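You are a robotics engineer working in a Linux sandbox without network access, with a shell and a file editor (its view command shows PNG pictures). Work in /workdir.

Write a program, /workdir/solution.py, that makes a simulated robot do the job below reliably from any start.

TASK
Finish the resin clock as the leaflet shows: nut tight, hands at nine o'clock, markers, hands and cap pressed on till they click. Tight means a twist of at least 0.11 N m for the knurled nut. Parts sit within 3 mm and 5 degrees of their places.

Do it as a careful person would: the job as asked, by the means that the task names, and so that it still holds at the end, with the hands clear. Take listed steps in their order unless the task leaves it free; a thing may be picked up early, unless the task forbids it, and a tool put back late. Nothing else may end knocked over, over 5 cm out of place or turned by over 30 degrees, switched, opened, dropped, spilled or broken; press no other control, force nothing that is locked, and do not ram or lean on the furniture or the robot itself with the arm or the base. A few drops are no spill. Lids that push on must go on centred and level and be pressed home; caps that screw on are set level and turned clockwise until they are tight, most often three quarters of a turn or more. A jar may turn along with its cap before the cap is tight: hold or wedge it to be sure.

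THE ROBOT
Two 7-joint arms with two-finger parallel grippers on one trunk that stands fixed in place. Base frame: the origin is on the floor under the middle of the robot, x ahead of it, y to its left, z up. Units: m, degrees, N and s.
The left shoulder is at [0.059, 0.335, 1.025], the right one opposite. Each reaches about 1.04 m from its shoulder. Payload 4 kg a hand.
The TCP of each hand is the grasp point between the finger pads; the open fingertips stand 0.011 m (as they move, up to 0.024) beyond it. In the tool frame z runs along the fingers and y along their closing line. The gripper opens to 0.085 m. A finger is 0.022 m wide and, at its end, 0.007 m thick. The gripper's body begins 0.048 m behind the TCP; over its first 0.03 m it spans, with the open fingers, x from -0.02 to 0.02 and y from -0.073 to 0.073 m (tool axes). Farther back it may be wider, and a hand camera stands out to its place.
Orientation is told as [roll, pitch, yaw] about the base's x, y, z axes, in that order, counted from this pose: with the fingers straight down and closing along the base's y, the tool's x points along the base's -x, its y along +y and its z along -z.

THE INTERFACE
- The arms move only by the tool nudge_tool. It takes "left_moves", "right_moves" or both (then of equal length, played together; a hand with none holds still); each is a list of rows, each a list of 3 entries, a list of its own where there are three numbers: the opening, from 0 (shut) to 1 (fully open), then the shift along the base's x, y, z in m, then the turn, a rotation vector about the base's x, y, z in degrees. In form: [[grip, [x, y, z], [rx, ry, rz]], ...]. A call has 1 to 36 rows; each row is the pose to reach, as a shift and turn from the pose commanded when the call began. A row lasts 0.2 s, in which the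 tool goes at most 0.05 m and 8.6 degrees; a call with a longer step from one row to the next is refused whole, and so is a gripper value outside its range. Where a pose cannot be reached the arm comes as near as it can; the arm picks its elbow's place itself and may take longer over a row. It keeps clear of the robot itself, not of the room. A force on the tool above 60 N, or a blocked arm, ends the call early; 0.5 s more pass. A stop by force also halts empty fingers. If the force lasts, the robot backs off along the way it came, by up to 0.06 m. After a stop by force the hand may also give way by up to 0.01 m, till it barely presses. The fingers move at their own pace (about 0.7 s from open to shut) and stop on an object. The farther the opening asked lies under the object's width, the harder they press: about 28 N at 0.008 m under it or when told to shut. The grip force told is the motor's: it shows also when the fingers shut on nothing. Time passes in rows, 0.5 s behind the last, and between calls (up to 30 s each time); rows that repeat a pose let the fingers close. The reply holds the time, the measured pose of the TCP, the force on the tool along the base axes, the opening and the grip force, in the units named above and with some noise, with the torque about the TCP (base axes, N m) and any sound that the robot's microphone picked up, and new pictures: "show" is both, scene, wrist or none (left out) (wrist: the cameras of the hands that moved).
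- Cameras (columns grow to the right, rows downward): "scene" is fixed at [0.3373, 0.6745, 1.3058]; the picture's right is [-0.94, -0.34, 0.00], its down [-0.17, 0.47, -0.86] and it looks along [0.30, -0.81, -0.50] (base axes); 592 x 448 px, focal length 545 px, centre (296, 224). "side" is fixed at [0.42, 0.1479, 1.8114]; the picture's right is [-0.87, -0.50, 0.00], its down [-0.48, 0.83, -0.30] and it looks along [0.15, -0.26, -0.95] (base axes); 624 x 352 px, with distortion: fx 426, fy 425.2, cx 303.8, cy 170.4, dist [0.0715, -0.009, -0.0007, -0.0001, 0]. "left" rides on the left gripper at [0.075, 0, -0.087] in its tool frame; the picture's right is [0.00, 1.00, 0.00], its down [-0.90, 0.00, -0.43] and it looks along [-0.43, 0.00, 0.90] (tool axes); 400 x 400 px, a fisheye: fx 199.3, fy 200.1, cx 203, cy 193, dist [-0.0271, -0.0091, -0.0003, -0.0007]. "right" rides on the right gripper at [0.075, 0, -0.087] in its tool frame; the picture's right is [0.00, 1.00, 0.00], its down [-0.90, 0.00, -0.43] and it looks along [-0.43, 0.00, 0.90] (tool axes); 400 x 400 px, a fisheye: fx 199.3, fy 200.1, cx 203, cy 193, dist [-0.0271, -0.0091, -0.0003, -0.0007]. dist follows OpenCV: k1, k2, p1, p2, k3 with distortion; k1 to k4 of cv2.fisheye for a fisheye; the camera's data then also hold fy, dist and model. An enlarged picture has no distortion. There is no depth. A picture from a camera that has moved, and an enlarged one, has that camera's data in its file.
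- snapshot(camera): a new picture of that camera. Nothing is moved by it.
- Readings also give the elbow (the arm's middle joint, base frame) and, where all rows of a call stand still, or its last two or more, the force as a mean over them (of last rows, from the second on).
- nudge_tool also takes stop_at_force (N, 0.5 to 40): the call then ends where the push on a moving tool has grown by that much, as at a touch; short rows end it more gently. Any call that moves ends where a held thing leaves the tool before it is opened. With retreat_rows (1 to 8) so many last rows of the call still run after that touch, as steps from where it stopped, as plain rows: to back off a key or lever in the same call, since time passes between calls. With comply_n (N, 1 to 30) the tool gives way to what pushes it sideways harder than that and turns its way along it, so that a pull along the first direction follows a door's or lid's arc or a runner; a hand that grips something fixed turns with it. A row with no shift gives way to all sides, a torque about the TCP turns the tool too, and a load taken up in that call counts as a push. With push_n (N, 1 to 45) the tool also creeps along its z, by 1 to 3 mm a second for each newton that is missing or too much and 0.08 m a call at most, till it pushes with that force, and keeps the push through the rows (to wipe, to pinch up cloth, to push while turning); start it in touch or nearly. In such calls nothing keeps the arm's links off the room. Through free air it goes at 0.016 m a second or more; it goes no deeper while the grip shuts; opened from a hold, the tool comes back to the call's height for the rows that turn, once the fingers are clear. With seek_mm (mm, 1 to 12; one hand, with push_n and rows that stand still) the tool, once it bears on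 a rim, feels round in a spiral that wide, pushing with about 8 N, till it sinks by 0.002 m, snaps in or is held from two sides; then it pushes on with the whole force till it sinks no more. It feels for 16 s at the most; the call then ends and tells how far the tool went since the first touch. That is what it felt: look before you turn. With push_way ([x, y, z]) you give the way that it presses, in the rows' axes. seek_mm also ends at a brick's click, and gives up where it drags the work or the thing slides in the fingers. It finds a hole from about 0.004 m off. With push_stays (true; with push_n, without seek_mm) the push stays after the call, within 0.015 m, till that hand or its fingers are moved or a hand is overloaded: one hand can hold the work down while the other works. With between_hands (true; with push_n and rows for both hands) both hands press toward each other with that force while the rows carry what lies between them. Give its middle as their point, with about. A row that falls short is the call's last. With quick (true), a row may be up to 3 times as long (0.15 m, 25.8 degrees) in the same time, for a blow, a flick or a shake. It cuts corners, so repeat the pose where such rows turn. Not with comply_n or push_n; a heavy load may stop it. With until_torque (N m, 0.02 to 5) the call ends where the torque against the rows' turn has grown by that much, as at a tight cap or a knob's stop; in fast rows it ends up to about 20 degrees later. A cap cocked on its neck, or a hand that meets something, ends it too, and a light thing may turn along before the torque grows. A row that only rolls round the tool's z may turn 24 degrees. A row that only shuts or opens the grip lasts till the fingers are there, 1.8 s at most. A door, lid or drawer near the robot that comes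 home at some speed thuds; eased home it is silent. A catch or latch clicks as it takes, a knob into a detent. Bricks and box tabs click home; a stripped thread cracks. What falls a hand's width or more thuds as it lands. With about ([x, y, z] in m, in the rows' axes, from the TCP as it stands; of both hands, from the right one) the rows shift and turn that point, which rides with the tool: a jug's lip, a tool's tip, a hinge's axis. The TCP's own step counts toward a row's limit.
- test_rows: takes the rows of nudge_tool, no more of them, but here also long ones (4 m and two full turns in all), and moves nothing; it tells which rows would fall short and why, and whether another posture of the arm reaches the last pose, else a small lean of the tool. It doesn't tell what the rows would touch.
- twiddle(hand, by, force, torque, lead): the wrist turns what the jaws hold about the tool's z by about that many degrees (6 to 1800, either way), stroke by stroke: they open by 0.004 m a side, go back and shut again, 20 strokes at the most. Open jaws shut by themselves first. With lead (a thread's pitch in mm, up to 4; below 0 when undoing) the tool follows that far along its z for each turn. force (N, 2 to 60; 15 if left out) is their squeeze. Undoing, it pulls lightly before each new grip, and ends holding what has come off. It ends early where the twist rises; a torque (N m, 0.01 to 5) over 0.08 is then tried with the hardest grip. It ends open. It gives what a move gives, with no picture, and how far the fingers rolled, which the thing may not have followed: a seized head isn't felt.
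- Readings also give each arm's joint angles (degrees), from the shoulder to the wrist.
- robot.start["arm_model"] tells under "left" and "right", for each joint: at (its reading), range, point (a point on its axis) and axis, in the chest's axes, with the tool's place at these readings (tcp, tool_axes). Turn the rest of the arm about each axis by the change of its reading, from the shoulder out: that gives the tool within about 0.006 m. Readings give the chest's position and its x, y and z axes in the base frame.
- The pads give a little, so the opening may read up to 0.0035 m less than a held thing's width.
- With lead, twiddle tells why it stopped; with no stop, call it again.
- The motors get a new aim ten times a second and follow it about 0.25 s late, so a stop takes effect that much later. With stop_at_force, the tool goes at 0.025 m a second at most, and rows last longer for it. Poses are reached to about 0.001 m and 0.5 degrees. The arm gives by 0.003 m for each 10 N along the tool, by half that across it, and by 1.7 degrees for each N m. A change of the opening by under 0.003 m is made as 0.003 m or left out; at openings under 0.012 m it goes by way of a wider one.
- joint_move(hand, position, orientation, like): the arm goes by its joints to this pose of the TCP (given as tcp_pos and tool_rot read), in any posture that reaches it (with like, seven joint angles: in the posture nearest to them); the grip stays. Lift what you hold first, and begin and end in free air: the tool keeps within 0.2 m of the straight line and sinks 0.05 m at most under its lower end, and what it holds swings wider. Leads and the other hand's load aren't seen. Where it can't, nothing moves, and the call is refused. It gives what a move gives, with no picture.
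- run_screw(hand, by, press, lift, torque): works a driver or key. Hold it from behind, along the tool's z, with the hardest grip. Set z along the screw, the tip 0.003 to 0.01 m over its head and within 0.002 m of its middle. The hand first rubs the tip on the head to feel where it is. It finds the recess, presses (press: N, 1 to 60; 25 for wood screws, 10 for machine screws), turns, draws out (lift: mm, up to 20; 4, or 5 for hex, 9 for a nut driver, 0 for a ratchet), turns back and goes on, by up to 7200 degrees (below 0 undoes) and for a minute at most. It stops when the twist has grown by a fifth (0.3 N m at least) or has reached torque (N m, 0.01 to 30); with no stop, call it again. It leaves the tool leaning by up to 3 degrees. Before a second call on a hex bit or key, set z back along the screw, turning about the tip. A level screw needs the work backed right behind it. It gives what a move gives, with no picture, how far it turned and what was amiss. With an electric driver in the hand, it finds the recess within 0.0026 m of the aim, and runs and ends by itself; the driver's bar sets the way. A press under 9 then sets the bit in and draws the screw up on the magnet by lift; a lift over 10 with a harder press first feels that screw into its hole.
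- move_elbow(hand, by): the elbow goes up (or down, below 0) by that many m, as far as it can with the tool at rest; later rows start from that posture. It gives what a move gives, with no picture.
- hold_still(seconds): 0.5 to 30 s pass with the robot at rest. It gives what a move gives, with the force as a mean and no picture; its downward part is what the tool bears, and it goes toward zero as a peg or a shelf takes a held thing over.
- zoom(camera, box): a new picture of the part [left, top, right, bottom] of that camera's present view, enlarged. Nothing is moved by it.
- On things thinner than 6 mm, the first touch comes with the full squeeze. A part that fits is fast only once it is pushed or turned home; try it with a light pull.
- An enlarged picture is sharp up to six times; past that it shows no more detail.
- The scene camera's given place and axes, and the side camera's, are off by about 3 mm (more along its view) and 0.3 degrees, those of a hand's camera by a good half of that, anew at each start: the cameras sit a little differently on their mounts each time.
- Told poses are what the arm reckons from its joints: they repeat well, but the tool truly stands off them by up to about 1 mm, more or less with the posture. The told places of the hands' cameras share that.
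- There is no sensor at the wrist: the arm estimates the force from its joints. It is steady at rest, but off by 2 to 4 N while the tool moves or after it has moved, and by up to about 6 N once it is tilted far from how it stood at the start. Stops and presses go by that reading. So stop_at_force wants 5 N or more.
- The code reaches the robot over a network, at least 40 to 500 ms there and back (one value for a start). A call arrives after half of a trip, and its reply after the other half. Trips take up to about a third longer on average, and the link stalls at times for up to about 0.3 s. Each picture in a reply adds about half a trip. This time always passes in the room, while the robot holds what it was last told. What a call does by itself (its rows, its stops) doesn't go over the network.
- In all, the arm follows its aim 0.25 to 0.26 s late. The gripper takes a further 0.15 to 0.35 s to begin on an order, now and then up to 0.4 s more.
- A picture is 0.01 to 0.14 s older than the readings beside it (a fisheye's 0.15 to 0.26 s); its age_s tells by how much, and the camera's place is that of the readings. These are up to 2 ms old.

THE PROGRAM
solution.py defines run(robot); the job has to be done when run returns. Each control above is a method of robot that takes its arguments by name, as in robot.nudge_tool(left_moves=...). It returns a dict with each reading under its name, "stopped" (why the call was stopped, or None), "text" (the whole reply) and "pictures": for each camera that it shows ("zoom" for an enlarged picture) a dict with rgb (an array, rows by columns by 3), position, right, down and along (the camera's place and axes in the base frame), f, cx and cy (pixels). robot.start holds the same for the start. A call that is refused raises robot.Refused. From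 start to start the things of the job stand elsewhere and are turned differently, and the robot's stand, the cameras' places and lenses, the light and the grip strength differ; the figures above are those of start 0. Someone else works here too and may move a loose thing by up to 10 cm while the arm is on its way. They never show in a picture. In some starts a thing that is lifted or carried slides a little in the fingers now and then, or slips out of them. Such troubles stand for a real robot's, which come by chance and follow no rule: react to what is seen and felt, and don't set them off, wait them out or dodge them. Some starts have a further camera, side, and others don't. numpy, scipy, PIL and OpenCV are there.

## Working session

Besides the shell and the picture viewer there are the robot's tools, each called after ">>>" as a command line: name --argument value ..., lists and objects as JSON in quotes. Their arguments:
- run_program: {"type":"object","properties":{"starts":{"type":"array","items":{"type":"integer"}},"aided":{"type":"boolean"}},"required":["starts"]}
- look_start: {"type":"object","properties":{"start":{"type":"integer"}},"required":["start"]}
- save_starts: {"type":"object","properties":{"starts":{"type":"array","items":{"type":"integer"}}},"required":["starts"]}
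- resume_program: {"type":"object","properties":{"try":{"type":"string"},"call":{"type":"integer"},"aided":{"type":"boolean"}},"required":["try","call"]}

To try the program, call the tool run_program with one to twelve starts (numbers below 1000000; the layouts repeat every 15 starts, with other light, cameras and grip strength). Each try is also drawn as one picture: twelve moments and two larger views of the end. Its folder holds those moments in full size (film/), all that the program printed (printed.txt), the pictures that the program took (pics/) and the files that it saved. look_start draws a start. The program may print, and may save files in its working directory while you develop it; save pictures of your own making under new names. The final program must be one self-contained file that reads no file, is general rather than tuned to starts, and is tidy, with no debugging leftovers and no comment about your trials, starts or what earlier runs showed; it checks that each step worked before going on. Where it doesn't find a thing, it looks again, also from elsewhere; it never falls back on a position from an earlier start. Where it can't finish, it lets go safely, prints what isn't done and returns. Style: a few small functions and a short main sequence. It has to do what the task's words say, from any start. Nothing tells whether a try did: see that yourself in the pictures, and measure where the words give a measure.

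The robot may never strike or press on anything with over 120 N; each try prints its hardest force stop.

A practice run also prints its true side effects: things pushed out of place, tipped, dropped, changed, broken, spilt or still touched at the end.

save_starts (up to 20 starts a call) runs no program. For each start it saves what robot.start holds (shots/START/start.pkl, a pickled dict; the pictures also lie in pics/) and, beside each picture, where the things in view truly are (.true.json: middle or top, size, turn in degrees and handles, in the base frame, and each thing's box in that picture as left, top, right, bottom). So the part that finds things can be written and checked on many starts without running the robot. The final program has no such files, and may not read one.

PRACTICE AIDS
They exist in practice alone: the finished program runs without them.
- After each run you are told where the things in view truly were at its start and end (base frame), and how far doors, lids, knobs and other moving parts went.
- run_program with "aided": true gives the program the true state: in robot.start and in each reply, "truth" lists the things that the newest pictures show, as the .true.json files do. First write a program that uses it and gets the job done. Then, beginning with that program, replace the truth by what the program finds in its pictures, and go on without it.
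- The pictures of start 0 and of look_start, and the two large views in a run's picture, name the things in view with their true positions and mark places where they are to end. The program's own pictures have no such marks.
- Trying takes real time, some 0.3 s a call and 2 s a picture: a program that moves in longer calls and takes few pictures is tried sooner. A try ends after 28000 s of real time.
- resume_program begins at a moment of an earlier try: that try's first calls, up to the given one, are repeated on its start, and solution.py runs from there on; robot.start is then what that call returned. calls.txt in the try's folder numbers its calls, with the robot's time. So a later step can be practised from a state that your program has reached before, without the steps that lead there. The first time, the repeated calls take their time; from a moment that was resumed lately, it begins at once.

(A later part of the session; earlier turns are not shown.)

>>> run_program --starts '[0]' --aided true

```text
start 0: the program ran to its end; ended at 21 s after 16 calls; force stops 0; side effects: none; picture: runs/003_start0/film.png
truly, at the start (base frame, m): centre disc middle [0.785, 0.08, 0.762], turned -90.0 degrees; brass washer middle [0.785, 0.15, 0.761], turned -90.0 degrees; brass marker middle [0.626, -0.579, 0.75], turned 168.0 degrees; brass marker middle [0.599, -0.509, 0.762], turned -171.0 degrees; brass marker middle [0.527, -0.411, 0.75], turned 78.0 degrees; brass marker middle [0.603, -0.321, 0.762], turned 97.0 degrees; white marker middle [0.695, 0.075, 0.765], turned -90.0 degrees; white marker middle [0.695, 0.125, 0.765], turned -90.0 degrees; white marker middle [0.741, 0.158, 0.759], turned 72.0 degrees; white marker middle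 [0.664, 0.213, 0.759], turned 54.0 degrees; white marker middle [0.557, 0.07, 0.759], turned 84.0 degrees; white marker middle [0.555, 0.103, 0.759], turned -16.0 degrees; white marker middle [0.606, 0.18, 0.759], turned 42.0 degrees; white marker middle [0.59, 0.243, 0.759], turned 70.0 degrees; knurled nut middle [0.769, 0.28, 0.75], turned -3.0 degrees; hour hand middle [0.705, -0.374, 0.763], turned 90.0 degrees
truly, at the end (base frame, m): centre disc middle [0.785, 0.08, 0.762], turned -90.0 degrees; brass washer middle [0.785, 0.15, 0.761], turned -90.0 degrees; brass marker middle [0.626, -0.579, 0.75], turned 168.0 degrees; brass marker middle [0.599, -0.509, 0.762], turned -171.0 degrees; brass marker middle [0.527, -0.411, 0.75], turned 78.0 degrees; brass marker middle [0.603, -0.321, 0.762], turned 97.0 degrees; white marker middle [0.695, 0.075, 0.765], turned -90.0 degrees; white marker middle [0.695, 0.125, 0.765], turned -90.0 degrees; white marker middle [0.741, 0.158, 0.759], turned 72.0 degrees; white marker middle [0.664, 0.213, 0.759], turned 54.0 degrees; white marker middle [0.557, 0.07, 0.759], turned 84.0 degrees; white marker middle [0.555, 0.103, 0.759], turned -16.0 degrees; white marker middle [0.606, 0.18, 0.759], turned 42.0 degrees; white marker middle [0.59, 0.243, 0.759], turned 70.0 degrees; knurled nut middle [0.769, 0.28, 0.75], turned -3.0 degrees; hour hand middle [0.705, -0.374, 0.763], turned 90.0 degrees
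0.3461, 1.3688]
right joints allow a turn about the tool's z of: [290.0, -100.0]
chest position: [-0.0001, 0.0002, 1.0249]
chest axes: [[1.0, 0.0, 0.0], [0.0, 1.0, 0.0], [0.0, 0.0, 1.0]]
0.88 times; it has an f, cx and cy of its own {'position': array([ 0.564 , -0.1394,  0.9775]), 'right': array([ 1.5e-03,  1.0e+00, -4.0e-04]), 'down': array([0.2535, 0.    , 0.9673]), 'along': array([ 0.9673, -0.0015, -0.2535]), 'f': 174.4, 'cx': 208.4, 'cy': 310.0, 'age_s': 0.177, 'rgb': (400, 400, 3)}
2.00 times; it has an f, cx and cy of its own {'position': array([ 0.564 , -0.1394,  0.9774]), 'right': array([ 1.6e-03,  1.0e+00, -4.0e-04]), 'down': array([0.2536, 0.    , 0.9673]), 'along': array([ 0.9673, -0.0016, -0.2536]), 'f': 399.2, 'cx': 335.4, 'cy': 466.4, 'age_s': 0.192, 'rgb': (400, 400, 3)}
1.97 times; it has an f, cx and cy of its own {'position': array([ 0.564 , -0.1394,  0.9774]), 'right': array([ 1.5e-03,  1.0e+00, -5.0e-04]), 'down': array([2.537e-01, 1.000e-04, 9.673e-01]), 'along': array([ 0.9673, -0.0015, -0.2537]), 'f': 392.2, 'cx': 52.9, 'cy': 465.2, 'age_s': 0.18, 'rgb': (400, 400, 3)}
2.90 times; it has an f, cx and cy of its own {'position': array([ 0.564 , -0.1394,  0.9774]), 'right': array([ 1.5e-03,  1.0e+00, -4.0e-04]), 'down': array([0.2537, 0.    , 0.9673]), 'along': array([ 0.9673, -0.0015, -0.2537]), 'f': 577.2, 'cx': 347.4, 'cy': 210.6, 'age_s': 0.195, 'rgb': (400, 400, 3)}
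2.87 times; it has an f, cx and cy of its own {'position': array([ 0.564 , -0.1394,  0.9774]), 'right': array([ 1.5e-03,  1.0e+00, -5.0e-04]), 'down': array([2.537e-01, 1.000e-04, 9.673e-01]), 'along': array([ 0.9673, -0.0015, -0.2537]), 'f': 571.7, 'cx': 39.2, 'cy': 210.6, 'age_s': 0.207, 'rgb': (400, 400, 3)}
t: 19.9
left_tcp_pos: [0.72, 0.12, 0.8593]
left_tool_rot: [0.1, 0.1, 0.0]
left_contact_force: [2.1, 1.6, -0.2]
left_ft_torque: [-0.22, 0.47, -0.16]
left_grip_width: 0.0851
left_finger_force: 0.0
left_joint angles: [10.9, 67.4, -30.7, 30.6, 28.3, 85.9, 154.0]
left_elbow: [0.442, 0.263, 1.1888]
right_tcp_pos: [0.7004, -0.3801, 0.8608]
right_tool_rot: [-0.3, 0.2, -0.1]
right_contact_force: [-0.8, -0.3, -1.4]
right_ft_torque: [-0.02, -0.1, 0.1]
right_grip_width: 0.0851
right_finger_force: 0.1
right_joint angles: [-22.8, 65.4, -57.7, 51.8, 51.0, 83.1, 160.7]
right_elbow: [0.407, -0.485, 1.2049]
left joints allow a turn about the tool's z of: [20.0, -340.0]
chest position: [-0.0001, 0.0002, 1.0249]
chest axes: [[1.0, -0.0001, 0.0], [0.0001, 1.0, 0.0], [0.0, 0.0, 1.0]]
```

```bash
cd /workdir; ls runs/003_start0 runs/003_start0/pics; cat runs/003_start0/calls.txt; head -c 3000 runs/003_start0/printed.txt | tail -c 800; python3 - <<'E'
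from PIL import Image
import glob
fs=sorted(glob.glob('/workdir/runs/003_start0/pics/*.png'))
for f in fs: print(f, Image.open(f).size)
E
cat > sheet.py <<'E'
import sys
from PIL import Image, ImageDraw
out,cols,sz=sys.argv[1],int(sys.argv[2]),int(sys.argv[3])
fs=sys.argv[4:]
rows=(len(fs)+cols-1)//cols
W=Image.new('RGB',(cols*sz,rows*sz))
for i,f in enumerate(fs):
    im=Image.open(f).convert('RGB'); s=sz/max(im.size); im=im.resize((int(im.size[0]*s),int(im.size[1]*s)),Image.LANCZOS)
    ImageDraw.Draw(im).text((3,3),f.split('/')[-1],fill=(255,0,255))
    W.paste(im,((i%cols)*sz,(i//cols)*sz))
W.save(out)
E
```

```text
runs/003_start0:
calls.txt
film
film.png
pics
printed.txt
solution.py

runs/003_start0/pics:
000_left.json
000_left.png
000_right.json
000_right.png
000_scene.json
000_scene.png
000_side.json
000_side.png
002_right.json
002_right.png
003_zoom.json
003_zoom.png
005_zoom.json
005_zoom.png
006_zoom.json
006_zoom.png
007_zoom.json
007_zoom.png
008_zoom.json
008_zoom.png
009_zoom.json
009_zoom.png
010_zoom.json
010_zoom.png
011_right.json
011_right.png
013_zoom.json
013_zoom.png
014_zoom.json
014_zoom.png
015_right.json
015_right.png
016_zoom.json
016_zoom.png
017_left.json
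017_left.png
019_zoom.json
019_zoom.png
1 1.9 s nudge_tool
2 4.8 s nudge_tool
3 5.6 s zoom
4 6.2 s zoom
5 6.9 s zoom
6 7.5 s zoom
7 8.2 s zoom
8 8.8 s zoom
9 9.4 s zoom
10 12.2 s nudge_tool
11 12.8 s zoom
12 13.5 s zoom
13 16.2 s nudge_tool
14 16.8 s zoom
15 19.9 s nudge_tool
16 20.5 s zoom
, 'size': [0.088, 0.018, 0.007], 'yaw': 90.0, 'tilt': 0, 'foot_top_z': [0.76, 0.767]}]
t: 4.8
left_tcp_pos: [0.5, 0.3002, 1.0498]
left_tool_rot: [0.0, 0.0, 0.0]
left_contact_force: [-0.9, 1.1, 0.7]
left_ft_torque: [-0.21, -0.11, 0.04]
left_grip_width: 0.0851
left_finger_force: 0.1
left_joint angles: [-23.2, 23.3, -40.6, 82.4, 15.2, 79.9, 162.2]
left_elbow: [0.207, 0.4001, 1.4129]
right_tcp_pos: [0.6796, -0.14, 0.9793]
right_tool_rot: [0.0, -49.8, -0.2]
right_contact_force: [0.6, -0.8, -2.4]
right_ft_torque: [0.2, -0.41, 0.22]
right_grip_width: 0.0851
right_finger_force: 0.1
right_joint angles: [-2.2, 35.8, -43.0, 103.9, 98.9, 42.0, 75.3]
right_elbow: [0.302, -0.3461, 1.3688]
right joints allow a turn about the tool's z of: [290.0, -100.0]
chest position: [-0.0001, 0.0002, 1.0249]
chest axe/workdir/runs/003_start0/pics/000_left.png (400, 400)
/workdir/runs/003_start0/pics/000_right.png (400, 400)
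/workdir/runs/003_start0/pics/000_scene.png (592, 448)
/workdir/runs/003_start0/pics/000_side.png (624, 352)
/workdir/runs/003_start0/pics/002_right.png (400, 400)
/workdir/runs/003_start0/pics/003_zoom.png (400, 400)
/workdir/runs/003_start0/pics/005_zoom.png (400, 400)
/workdir/runs/003_start0/pics/006_zoom.png (400, 400)
/workdir/runs/003_start0/pics/007_zoom.png (400, 400)
/workdir/runs/003_start0/pics/008_zoom.png (400, 400)
/workdir/runs/003_start0/pics/009_zoom.png (592, 448)
/workdir/runs/003_start0/pics/010_zoom.png (624, 350)
/workdir/runs/003_start0/pics/011_right.png (400, 400)
/workdir/runs/003_start0/pics/013_zoom.png (400, 400)
/workdir/runs/003_start0/pics/014_zoom.png (400, 400)
/workdir/runs/003_start0/pics/015_right.png (400, 400)
/workdir/runs/003_start0/pics/016_zoom.png (400, 400)
/workdir/runs/003_start0/pics/017_left.png (400, 400)
/workdir/runs/003_start0/pics/019_zoom.png (400, 400)
```

```bash
cd /workdir; P=runs/003_start0/pics; python3 sheet.py pics/a.png 3 600 $P/002_right.png $P/003_zoom.png $P/005_zoom.png $P/006_zoom.png $P/007_zoom.png $P/008_zoom.png;  python3 sheet.py pics/b.png 3 600 $P/011_right.png $P/013_zoom.png $P/014_zoom.png $P/016_zoom.png $P/019_zoom.png $P/009_zoom.png
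```

```text
(no output)
```

View /workdir/pics/a.png

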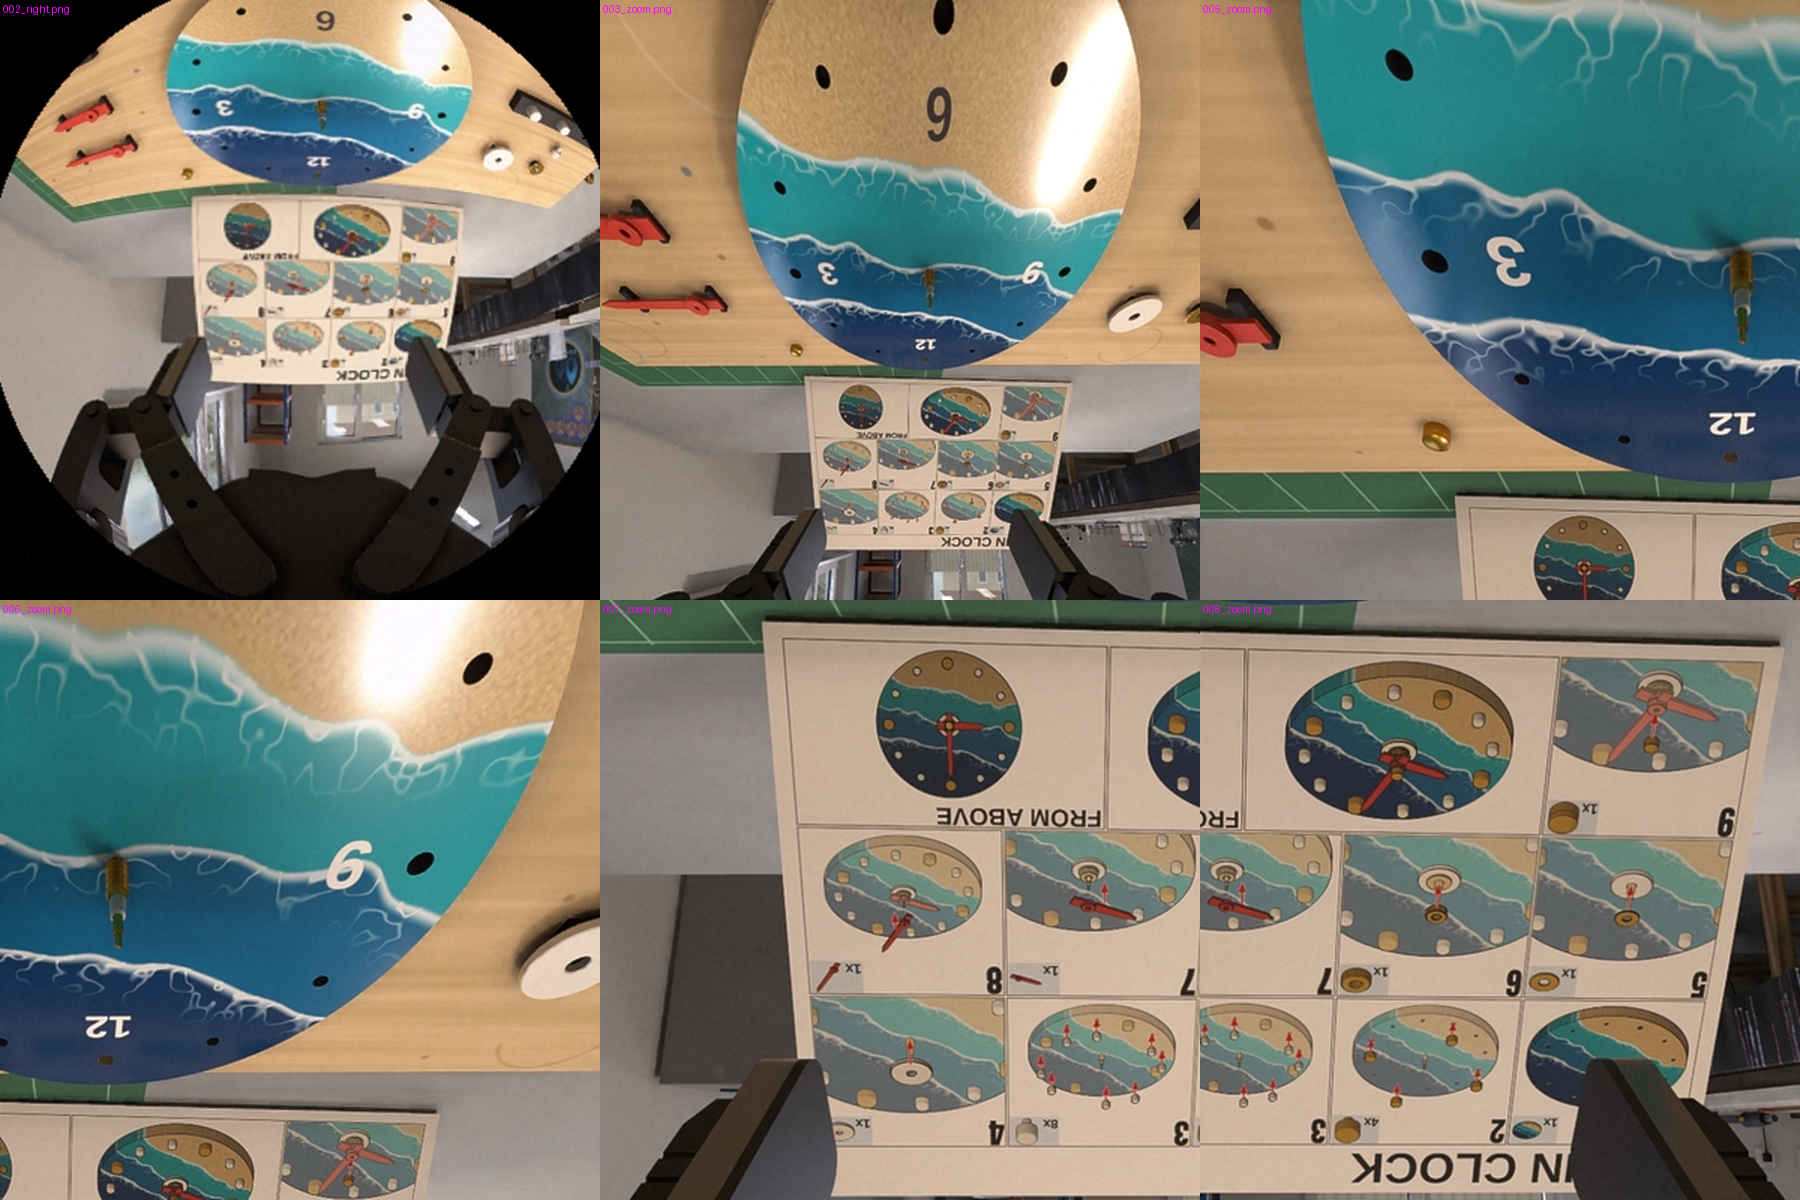

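View /workdir/pics/b.png

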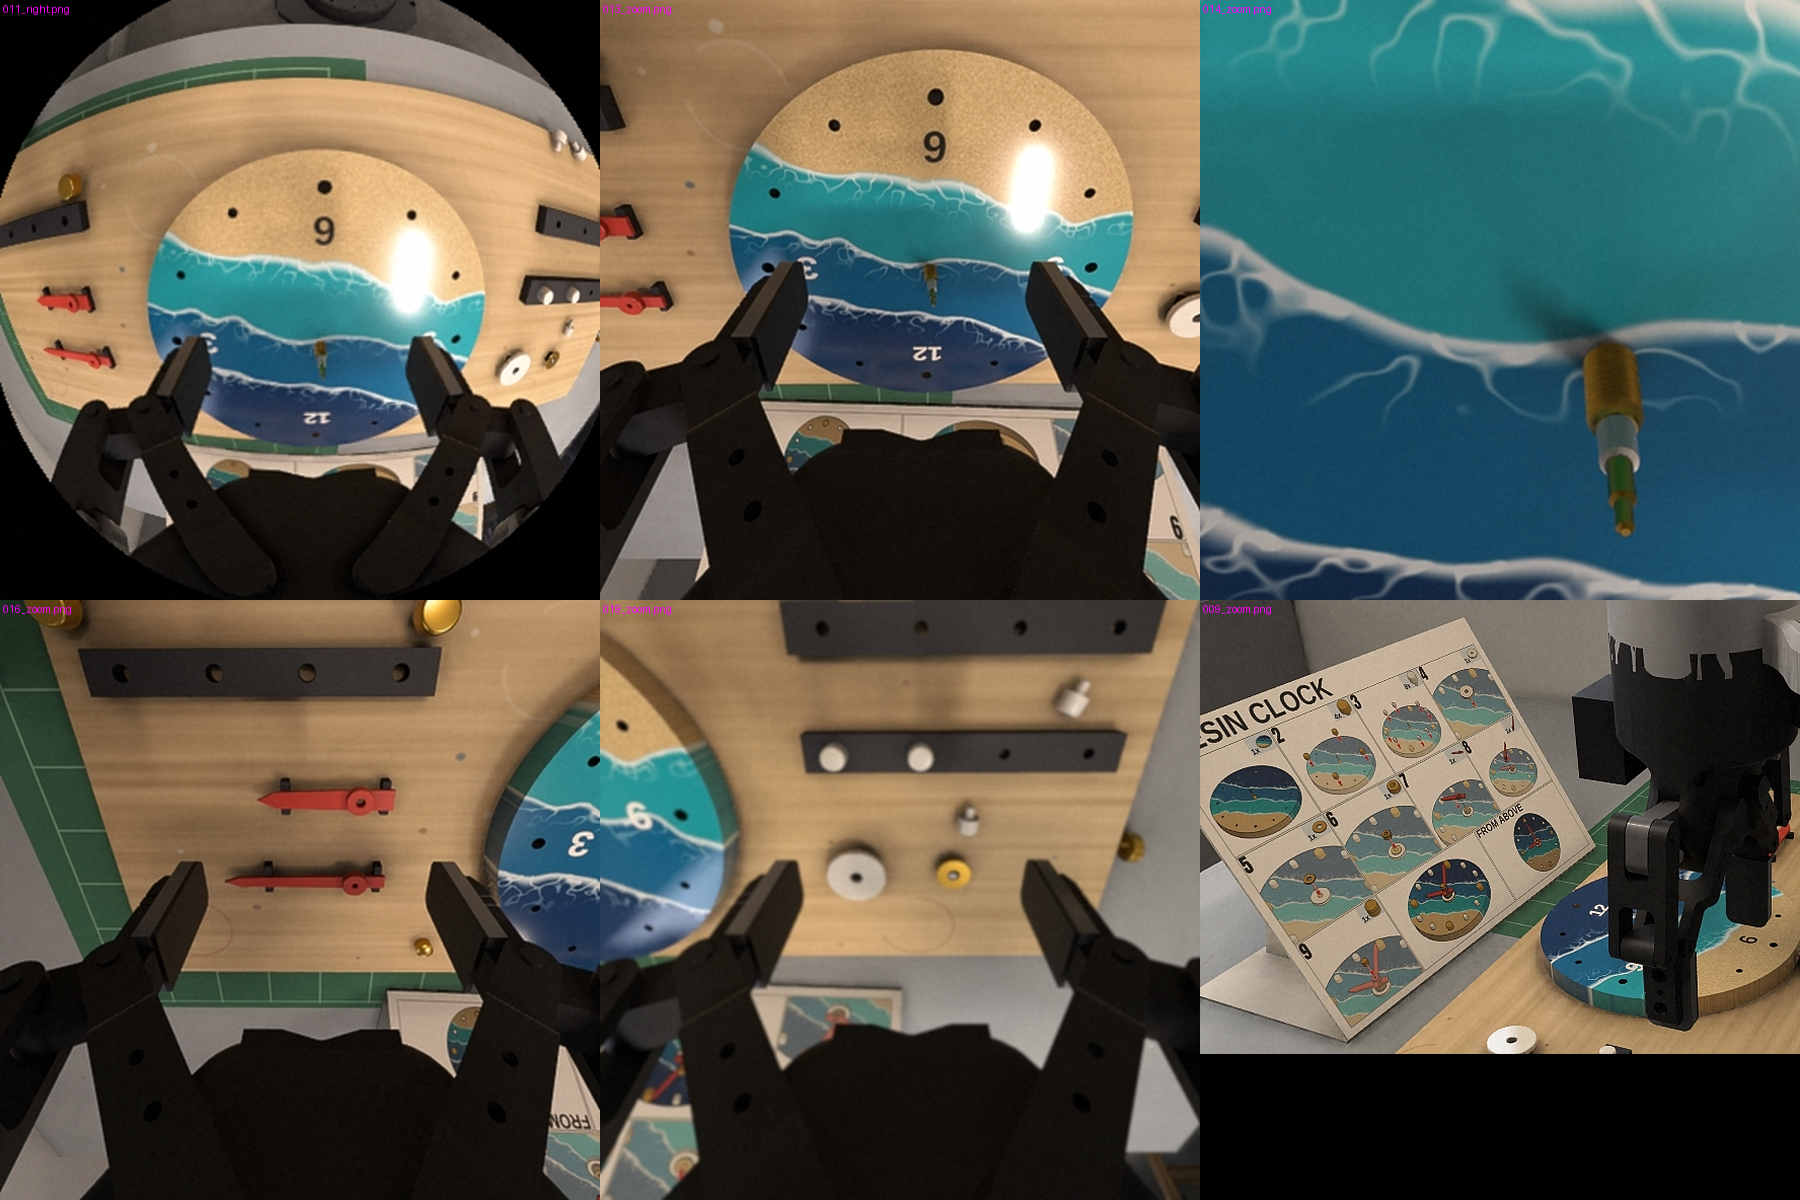

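```bash
mkdir -p /workdir/dev; cd /workdir; cat > dev/lib0.py <<'E'
import numpy as np, cv2, pickle, time
from scipy.spatial.transform import Rotation as Rot
R0=np.diag([-1.,1,-1])
def unit(v):
    v=np.asarray(v,float); return v/np.linalg.norm(v)
def toolR(az,lean,roll=0):
    """lean toward azimuth az; roll 0: camera behind/below; 180: camera ahead/on top"""
    return Rot.from_euler('z',az,degrees=True).as_matrix()@Rot.from_euler('y',-lean,degrees=True).as_matrix()@R0@Rot.from_euler('z',roll,degrees=True).as_matrix()
def project(pic,P):
    Q=(np.atleast_2d(P)-pic['position'])@np.array([pic['right'],pic['down'],pic['along']]).T
    if pic.get('model')=='fisheye':
        r=np.hypot(Q[:,0],Q[:,1]); th=np.arctan2(r,Q[:,2]); k=pic['dist']
        s=th*(1+k[0]*th**2+k[1]*th**4+k[2]*th**6+k[3]*th**8)/np.maximum(r,1e-9)
        return np.c_[pic['f']*Q[:,0]*s+pic['cx'],pic['fy']*Q[:,1]*s+pic['cy']]
    return np.c_[pic['f']*Q[:,0]/Q[:,2]+pic['cx'],pic.get('fy',pic['f'])*Q[:,1]/Q[:,2]+pic['cy']]
class Hand:
    def __init__(s,robot,name):
        s.robot,s.n=robot,name; s.r=robot.start; s.g=min(1,robot.start[name+'_grip_width']/0.085)
        pic=robot.snapshot(camera=name)['pictures'][name]
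        s.lens={k:pic[k] for k in('f','fy','cx','cy','dist','model')}
        s.cp=s.R.T@(pic['position']-s.p); s.cR=s.R.T@np.array([pic['right'],pic['down'],pic['along']]).T
    @property
    def p(s): return np.array(s.r[s.n+'_tcp_pos'])
    @property
    def R(s): return Rot.from_euler('xyz',s.r[s.n+'_tool_rot'],degrees=True).as_matrix()@R0
    @property
    def F(s): return np.array(s.r[s.n+'_contact_force'])
    @property
    def w(s): return s.r[s.n+'_grip_width']
    def rows(s,rows,**k):
        s.r=s.robot.nudge_tool(**{s.n+'_moves':[[float(g),list(map(float,d)),list(map(float,v))] for g,d,v in rows]},**k); s.g=rows[-1][0]
        return s.r
    def go(s,p,R=None,g=None,step=0.04,hold=1,**k):
        g=s.g if g is None else g
        d=np.array(p)-s.p; rv=np.zeros(3) if R is None else Rot.from_matrix(R@s.R.T).as_rotvec(degrees=True)
        n=int(max(1,np.ceil(np.linalg.norm(d)/step),np.ceil(np.linalg.norm(rv)/8)))
        rows=[[g,d*(i+1)/n,rv*(i+1)/n] for i in range(n)]
        return s.rows(rows+[rows[-1]]*hold,**k)
    def jump(s,p,R,like=None):
        k={} if like is None else dict(like=list(map(float,like)))
        s.r=s.robot.joint_move(hand=s.n,position=list(map(float,p)),orientation=list(map(float,Rot.from_matrix(R@R0.T).as_euler('xyz',degrees=True))),**k)
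    def grip(s,w): return s.rows([[w/0.085,[0,0,0],[0,0,0]]])
    def cam(s):
        C=s.R@s.cR
        return dict(s.lens,position=s.p+s.R@s.cp,right=C[:,0],down=C[:,1],along=C[:,2])
    def zoom(s,P,half):
        c=s.cam(); u=project(c,P)[0]; h=max(20,half/np.linalg.norm(P-c['position'])*c['f'])
        b=[int(max(0,u[0]-h)),int(max(0,u[1]-h)),int(min(400,u[0]+h)),int(min(400,u[1]+h))]
        return s.robot.zoom(camera=s.n,box=b)['pictures']['zoom']
    def say(s,t=''):
        r=s.r;n=s.n
        print(t,'t',r['t'],'p',r[n+'_tcp_pos'],'rot',r[n+'_tool_rot'],'F',r[n+'_contact_force'],'T',r[n+'_ft_torque'],'w',r[n+'_grip_width'],'ff',r[n+'_finger_force'],'q',r[n+'_joint angles'],'stop',r['stopped'],[l for l in r['text'].split('\n') if not l.startswith(('left_','right_','chest','t:'))])
E
cat > dev/e.py <<'E'
def run(robot):
    t0=time.time()
    L,R=Hand(robot,'left'),Hand(robot,'right')
    out={}
    L.go([0.5,0.3,1.05])
    # close-ups with the right hand
    def look(name,P,half,az=0,lean=15,d=0.04):
        P=np.array(P); Rt=toolR(az,lean)
        R.go(P+[0,0,d+0.024],Rt); R.say(name)
        out[name]=R.zoom(P,half)
    look('dial',[0.69,-0.135,0.79],0.03,d=0.05)
    R.go(R.p+[0.02,0,0.0],toolR(0,30)); out['shaft2']=R.zoom(np.array([0.69,-0.135,0.79]),0.03)
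    look('cap',[0.80,-0.295,0.758],0.025)
    look('hour',[0.705,-0.374,0.763],0.05,lean=5)
    look('min',[0.76,-0.38,0.763],0.06,lean=10)
    look('brass',[0.603,-0.321,0.762],0.025,lean=25,d=0.05)
    look('brassl',[0.527,-0.411,0.75],0.025,lean=0)
    look('rack',[0.63,-0.385,0.764],0.025,lean=0)
    R.go([0.6,-0.1,0.95])
    L.go([0.45,0.45,1.05])
    look('disc',[0.785,0.08,0.762],0.03,az=30,lean=30,d=0.06)
    look('washer',[0.785,0.15,0.762],0.022,az=30,lean=35,d=0.06)
    look('white',[0.557,0.07,0.759],0.02,az=0,lean=10)
    look('wrack',[0.695,0.125,0.765],0.02,az=30,lean=25,d=0.06)
    R.go([0.55,-0.2,0.95],toolR(0,0))
    P=np.array([0.769,0.28,0.75])
    L.go(P+[0,0,0.07],toolR(0,15)); out['nut']=L.zoom(P,0.02)
    L.go(P+[0,0,0.07],toolR(40,15)); out['nut2']=L.zoom(P,0.02)
    L.go([0.55,0.3,0.95],toolR(0,0))
    L.grip(0.014); L.say()
    out['g1']=robot.zoom(camera='scene',box=[0,0,592,448])['pictures']['zoom']
    pickle.dump(out,open('out.pkl','wb'))
    print(time.time()-t0)
E
cat dev/lib0.py dev/e.py > solution.py
```

```text
(no output)
```

>>> run_program --starts '[0]'

```text
start 0: the program ran to its end; ended at 57 s after 37 calls; force stops 0; side effects: none; picture: runs/004_start0/film.png
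truly, at the start (base frame, m): centre disc middle [0.785, 0.08, 0.762], turned -90.0 degrees; brass washer middle [0.785, 0.15, 0.761], turned -90.0 degrees; brass marker middle [0.626, -0.579, 0.75], turned 168.0 degrees; brass marker middle [0.599, -0.509, 0.762], turned -171.0 degrees; brass marker middle [0.527, -0.411, 0.75], turned 78.0 degrees; brass marker middle [0.603, -0.321, 0.762], turned 97.0 degrees; white marker middle [0.695, 0.075, 0.765], turned -90.0 degrees; white marker middle [0.695, 0.125, 0.765], turned -90.0 degrees; white marker middle [0.741, 0.158, 0.759], turned 72.0 degrees; white marker middle [0.664, 0.213, 0.759], turned 54.0 degrees; white marker middle [0.557, 0.07, 0.759], turned 84.0 degrees; white marker middle [0.555, 0.103, 0.759], turned -16.0 degrees; white marker middle [0.606, 0.18, 0.759], turned 42.0 degrees; white marker middle [0.59, 0.243, 0.759], turned 70.0 degrees; knurled nut middle [0.769, 0.28, 0.75], turned -3.0 degrees; hour hand middle [0.705, -0.374, 0.763], turned 90.0 degrees
truly, at the end (base frame, m): centre disc middle [0.785, 0.08, 0.762], turned -90.0 degrees; brass washer middle [0.785, 0.15, 0.761], turned -90.0 degrees; brass marker middle [0.626, -0.579, 0.75], turned 168.0 degrees; brass marker middle [0.599, -0.509, 0.762], turned -171.0 degrees; brass marker middle [0.535, -0.314, 0.75], turned 173.0 degrees; brass marker middle [0.603, -0.321, 0.762], turned 97.0 degrees; white marker middle [0.695, 0.075, 0.765], turned -90.0 degrees; white marker middle [0.695, 0.125, 0.765], turned -90.0 degrees; white marker middle [0.741, 0.158, 0.759], turned 72.0 degrees; white marker middle [0.664, 0.213, 0.759], turned 54.0 degrees; white marker middle [0.557, 0.07, 0.759], turned 84.0 degrees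; white marker middle [0.555, 0.103, 0.759], turned -16.0 degrees; white marker middle [0.606, 0.18, 0.759], turned 42.0 degrees; white marker middle [0.59, 0.243, 0.759], turned 70.0 degrees; knurled nut middle [0.769, 0.28, 0.75], turned -3.0 degrees; hour hand middle [0.705, -0.374, 0.763], turned 90.0 degrees
ut the tool's z of: [360.0, -20.0]"]
hour t 14.5 p [0.7047, -0.3737, 0.8275] rot [-0.2, -5.0, 0.1] F [0.2, 0.5, -0.9] T [-0.04, 0.02, 0.11] w 0.0851 ff 0.1 q [-25.2, 64.8, -55.7, 61.8, 52.7, 71.1, 156.0] stop None ["right joints allow a turn about the tool's z of: [360.0, -20.0]"]
min t 16.6 p [0.7611, -0.3797, 0.8274] rot [-0.1, -10.0, 0.1] F [0.3, 1.1, -1.2] T [-0.23, 0.01, 0.12] w 0.0851 ff 0.1 q [-22.2, 67.9, -54.8, 52.3, 54.0, 69.5, 160.2] stop None ["right joints allow a turn about the tool's z of: [360.0, -20.0]"]
brass t 19.4 p [0.6027, -0.3213, 0.8348] rot [0.4, -25.0, -0.5] F [0.2, 0.1, -1.3] T [0.18, -0.2, 0.14] w 0.0851 ff 0.2 q [-27.2, 41.9, -42.2, 110.7, 75.2, 27.6, 112.2] stop None ["right joints allow a turn about the tool's z of: [360.0, -60.0]"]
brassl t 22.2 p [0.5268, -0.411, 0.8146] rot [0.1, 0.0, 0.3] F [-0.6, -0.6, 0.6] T [0.05, -0.03, 0.13] w 0.0851 ff 0.2 q [-43.3, 54.1, -58.6, 97.6, 52.7, 60.2, 146.6] stop None ["right joints allow a turn about the tool's z of: [360.0, -40.0]"]
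rack t 24.7 p [0.6296, -0.3848, 0.8277] rot [-0.3, 0.0, 0.2] F [-0.6, 0.8, 0.7] T [-0.23, -0.23, -0.01] w 0.0851 ff 0.1 q [-31.1, 60.5, -56.5, 74.6, 50.5, 70.7, 152.8] stop None ["right joints allow a turn about the tool's z of: [360.0, -30.0]"]
disc t 32.7 p [0.7851, 0.0794, 0.8466] rot [0.0, -29.9, 29.8] F [-0.4, 0.2, -0.5] T [0.11, -0.11, 0.09] w 0.0851 ff 0.0 q [14.9, 72.9, -55.8, 42.0, 64.6, 54.0, 156.4] stop None ["right joints allow a turn about the tool's z of: [360.0, -20.0]"]
washer t 34.9 p [0.7853, 0.15, 0.8454] rot [0.3, -35.2, 30.0] F [0.9, -0.6, -1.3] T [0.31, 0.0, 0.45] w 0.0851 ff 0.2 q [22.0, 75.0, -52.9, 36.9, 66.5, 49.4, 152.4] stop None ["right joints allow a turn about the tool's z of: [350.0, -20.0]"]
white t 38.1 p [0.5568, 0.0695, 0.8227] rot [-0.3, -9.9, 0.1] F [1.1, 1.4, -1.1] T [-0.11, 0.1, 0.07] w 0.0851 ff 0.1 q [20.5, 61.1, -50.0, 68.4, 55.9, 66.9, 106.5] stop None ["right joints allow a turn about the tool's z of: [340.0, -70.0]"]
wrack t 40.9 p [0.6954, 0.1253, 0.8486] rot [0.1, -25.0, 29.8] F [-0.1, -0.5, -0.2] T [0.16, -0.11, 0.39] w 0.0851 ff 0.0 q [19.4, 68.0, -53.5, 51.5, 63.7, 57.2, 145.0] stop None ["right joints allow a turn about the tool's z of: [360.0, -30.0]"]
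 t 56.0 p [0.5495, 0.3002, 0.9496] rot [-0.1, 0.0, 0.0] F [0.9, 0.5, -0.9] T [-0.13, 0.13, -0.04] w 0.0143 ff 0.2 q [-28.9, 41.9, -58.7, 84.4, 36.3, 74.1, 146.9] stop None ["left joints allow a turn about the tool's z of: [50.0, -360.0]"]
50.26403594017029
```

```bash
cd /workdir; cat > dev/show.py <<'E'
import sys,pickle
from PIL import Image, ImageDraw
f,cols,sz=sys.argv[1],int(sys.argv[2]),int(sys.argv[3])
d=pickle.load(open(f,'rb')); ks=sys.argv[4:] or [k for k in d if isinstance(d[k],dict) and 'rgb' in d[k]]
rows=(len(ks)+cols-1)//cols
W=Image.new('RGB',(cols*sz,rows*sz))
for i,k in enumerate(ks):
    im=Image.fromarray(d[k]['rgb']); s=sz/max(im.size); im=im.resize((int(im.size[0]*s),int(im.size[1]*s)),Image.LANCZOS)
    ImageDraw.Draw(im).text((3,3),str(k),fill=(255,0,255))
    W.paste(im,((i%cols)*sz,(i//cols)*sz))
W.save('/workdir/pics/a.png')
E
ls runs/004_start0; python3 dev/show.py runs/004_start0/out.pkl 4 400
```

```text
calls.txt
film
film.png
out.pkl
pics
printed.txt
solution.py
```

View /workdir/pics/a.png

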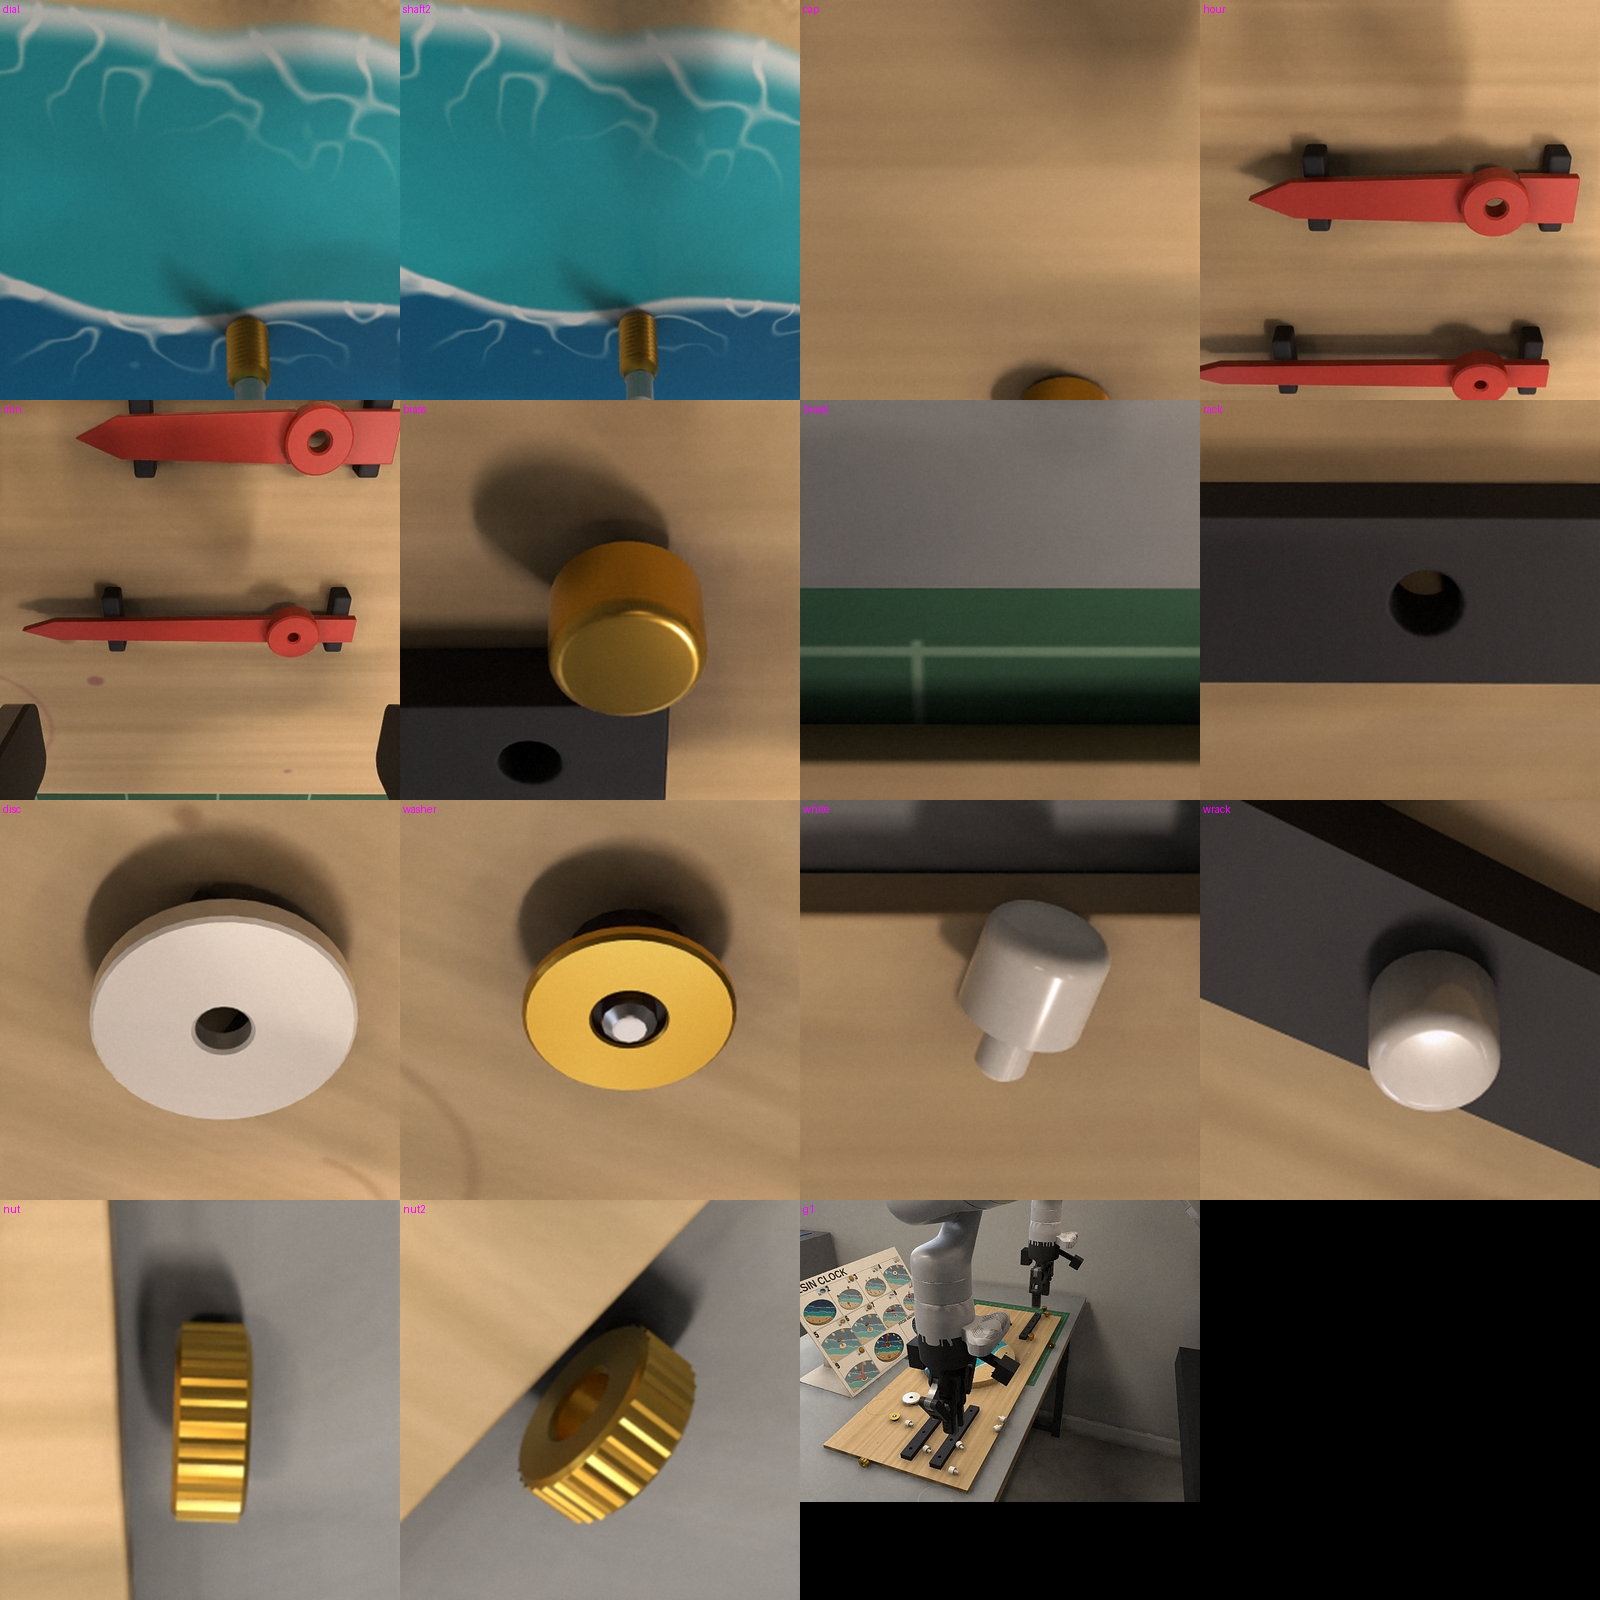

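```bash
cd /workdir; cat > dev/util.py <<'E'
import sys; sys.path.insert(0,'/workdir/dev')
from lib0 import *
import json
from PIL import Image
def load(f):
    d=json.load(open(f[:-4]+'.json')); d={k:(np.array(v) if isinstance(v,list) else v) for k,v in d.items()}
    d['rgb']=np.array(Image.open(f).convert('RGB')); return d
def ray(pic,u):
    u=np.atleast_2d(u).astype(float)
    x=(u[:,0]-pic['cx'])/pic['f']; y=(u[:,1]-pic['cy'])/pic.get('fy',pic['f'])
    d=np.c_[x,y,np.ones(len(x))]@np.array([pic['right'],pic['down'],pic['along']])
    return d/np.linalg.norm(d,axis=1)[:,None]
def onplane(pic,u,z):
    d=ray(pic,u); return pic['position']+d*((z-pic['position'][2])/d[:,2])[:,None]
def tri(pics,us):
    A=np.zeros((3,3));b=np.zeros(3)
    for p,u in zip(pics,us):
        d=ray(p,u)[0];M=np.eye(3)-np.outer(d,d);A+=M;b+=M@p['position']
    return np.linalg.solve(A,b)
def ortho(pic,x0,x1,y0,y1,z,res,grid=0.01):
    X,Y=np.meshgrid(np.arange(x1,x0,-res),np.arange(y1,y0,-res),indexing='ij')
    u=project(pic,np.c_[X.ravel(),Y.ravel(),np.full(X.size,z)]).astype(np.float32).reshape(*X.shape,2)
    im=cv2.remap(pic['rgb'],u[...,0],u[...,1],cv2.INTER_CUBIC)
    if grid:
        for x in np.arange(np.ceil(x0/grid)*grid,x1,grid):
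            r=int(round((x1-x)/res)); cv2.line(im,(0,r),(8,r),(255,0,255)); cv2.putText(im,'%.3f'%x,(10,r+4),0,0.35,(255,0,255))
        for y in np.arange(np.ceil(y0/grid)*grid,y1,grid):
            c=int(round((y1-y)/res)); cv2.line(im,(c,0),(c,8),(255,0,255)); cv2.putText(im,'%.2f'%y,(c-14,20),0,0.35,(255,0,255))
    return im
def save(im,f='/workdir/pics/a.png'): Image.fromarray(im).save(f)
E
python3 - <<'E'
import sys; sys.path.insert(0,'/workdir/dev')
from util import *
P='/workdir/runs/003_start0/pics/'
a=load(P+'013_zoom.png'); b=load(P+'003_zoom.png')
s=400/600
for n,ua,ub in [('6',(336,97),(343,17)),('5',(234,125),(222,76)),('7',(435,125),(459,73)),('4',(175,193),(180,187)),('8',(490,192),(490,184)),('3',(168,268),(195,273)),('9',(490,267),(464,271)),('12',(327,375),(324,363)),('tip',(333,304),(330,306))]:
    print(n,tri([a,b],[np.array(ua)*s,np.array(ub)*s]).round(4), onplane(a,np.array(ua)*s,0.772).round(4))
d=pickle.load(open('/workdir/runs/004_start0/out.pkl','rb'))
print('hour',onplane(d['hour'],[[295,207],[49,199],[378,198],[262,207],[329,207],[284,207],[307,207]],0.767).round(4))
print('min',onplane(d['min'],[[293,237],[22,230],[355,230],[267,237],[319,237],[287,237],[299,237]],0.767).round(4))
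print('rack',onplane(d['rack'],[[227,203],[189,203],[265,203],[227,118],[227,282]],0.764).round(4))
print('disc',onplane(d['disc'],[[223,229],[90,215],[357,215],[196,229],[251,229]],0.765).round(4))
print('washer',onplane(d['washer'],[[229,219],[123,215],[336,215],[194,219],[265,219]],0.762).round(4))
c=load(P+'016_zoom.png'); print('cap',onplane(c,np.array([[423,347],[414,347],[432,347]])*s,0.756).round(4))
im=np.vstack([ortho(load(P+'015_right.png'),0.48,0.9,-0.65,-0.1,0.752,0.0006,0.05),ortho(load(P+'017_left.png'),0.48,0.9,-0.15,0.4,0.752,0.0006,0.05)])
save(im)
E
```

```text
6 [ 0.6227 -0.1266  0.7673] [[ 0.6223 -0.1267  0.772 ]]
5 [ 0.6384 -0.1834  0.7641] [[ 0.6369 -0.1817  0.772 ]]
7 [ 0.6379 -0.0692  0.764 ] [[ 0.6365 -0.072   0.772 ]]
4 [ 0.6802 -0.2243  0.7644] [[ 0.6772 -0.2211  0.772 ]]
8 [ 0.6783 -0.0283  0.7658] [[ 0.676  -0.0317  0.772 ]]
3 [ 0.7369 -0.2394  0.7649] [[ 0.7321 -0.2359  0.772 ]]
9 [ 0.739  -0.0099  0.7605] [[ 0.7312 -0.0176  0.772 ]]
12 [ 0.7595 -0.1304  0.8335] [[ 0.8407 -0.1255  0.772 ]]
tip [ 0.7771 -0.1221  0.7574] [[ 0.7639 -0.1233  0.772 ]]
hour [[ 0.7047 -0.3494  0.767 ]
 [ 0.7026 -0.4136  0.767 ]
 [ 0.7019 -0.328   0.767 ]
 [ 0.7048 -0.358   0.767 ]
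 [ 0.7047 -0.3405  0.767 ]
 [ 0.7047 -0.3522  0.767 ]
 [ 0.7047 -0.3462  0.767 ]]
min [[ 0.7695 -0.3487  0.767 ]
 [ 0.7668 -0.4416  0.767 ]
 [ 0.7664 -0.3279  0.767 ]
 [ 0.7695 -0.3577  0.767 ]
 [ 0.7695 -0.3398  0.767 ]
 [ 0.7695 -0.3508  0.767 ]
 [ 0.7695 -0.3467  0.767 ]]
rack [[ 0.6304 -0.3821  0.764 ]
 [ 0.6304 -0.387   0.764 ]
 [ 0.6303 -0.3773  0.764 ]
 [ 0.6185 -0.3823  0.764 ]
 [ 0.6421 -0.382   0.764 ]]
disc [[0.783  0.0829 0.765 ]
 [0.7908 0.0634 0.765 ]
 [0.7702 0.0994 0.765 ]
 [0.7852 0.0792 0.765 ]
 [0.7808 0.0867 0.765 ]]
washer [[0.7831 0.1534 0.762 ]
 [0.7888 0.1423 0.762 ]
 [0.7763 0.1639 0.762 ]
 [0.7852 0.1498 0.762 ]
 [0.781  0.1571 0.762 ]]
cap [[ 0.8437 -0.285   0.756 ]
 [ 0.8437 -0.2926  0.756 ]
 [ 0.8436 -0.2774  0.756 ]]
```

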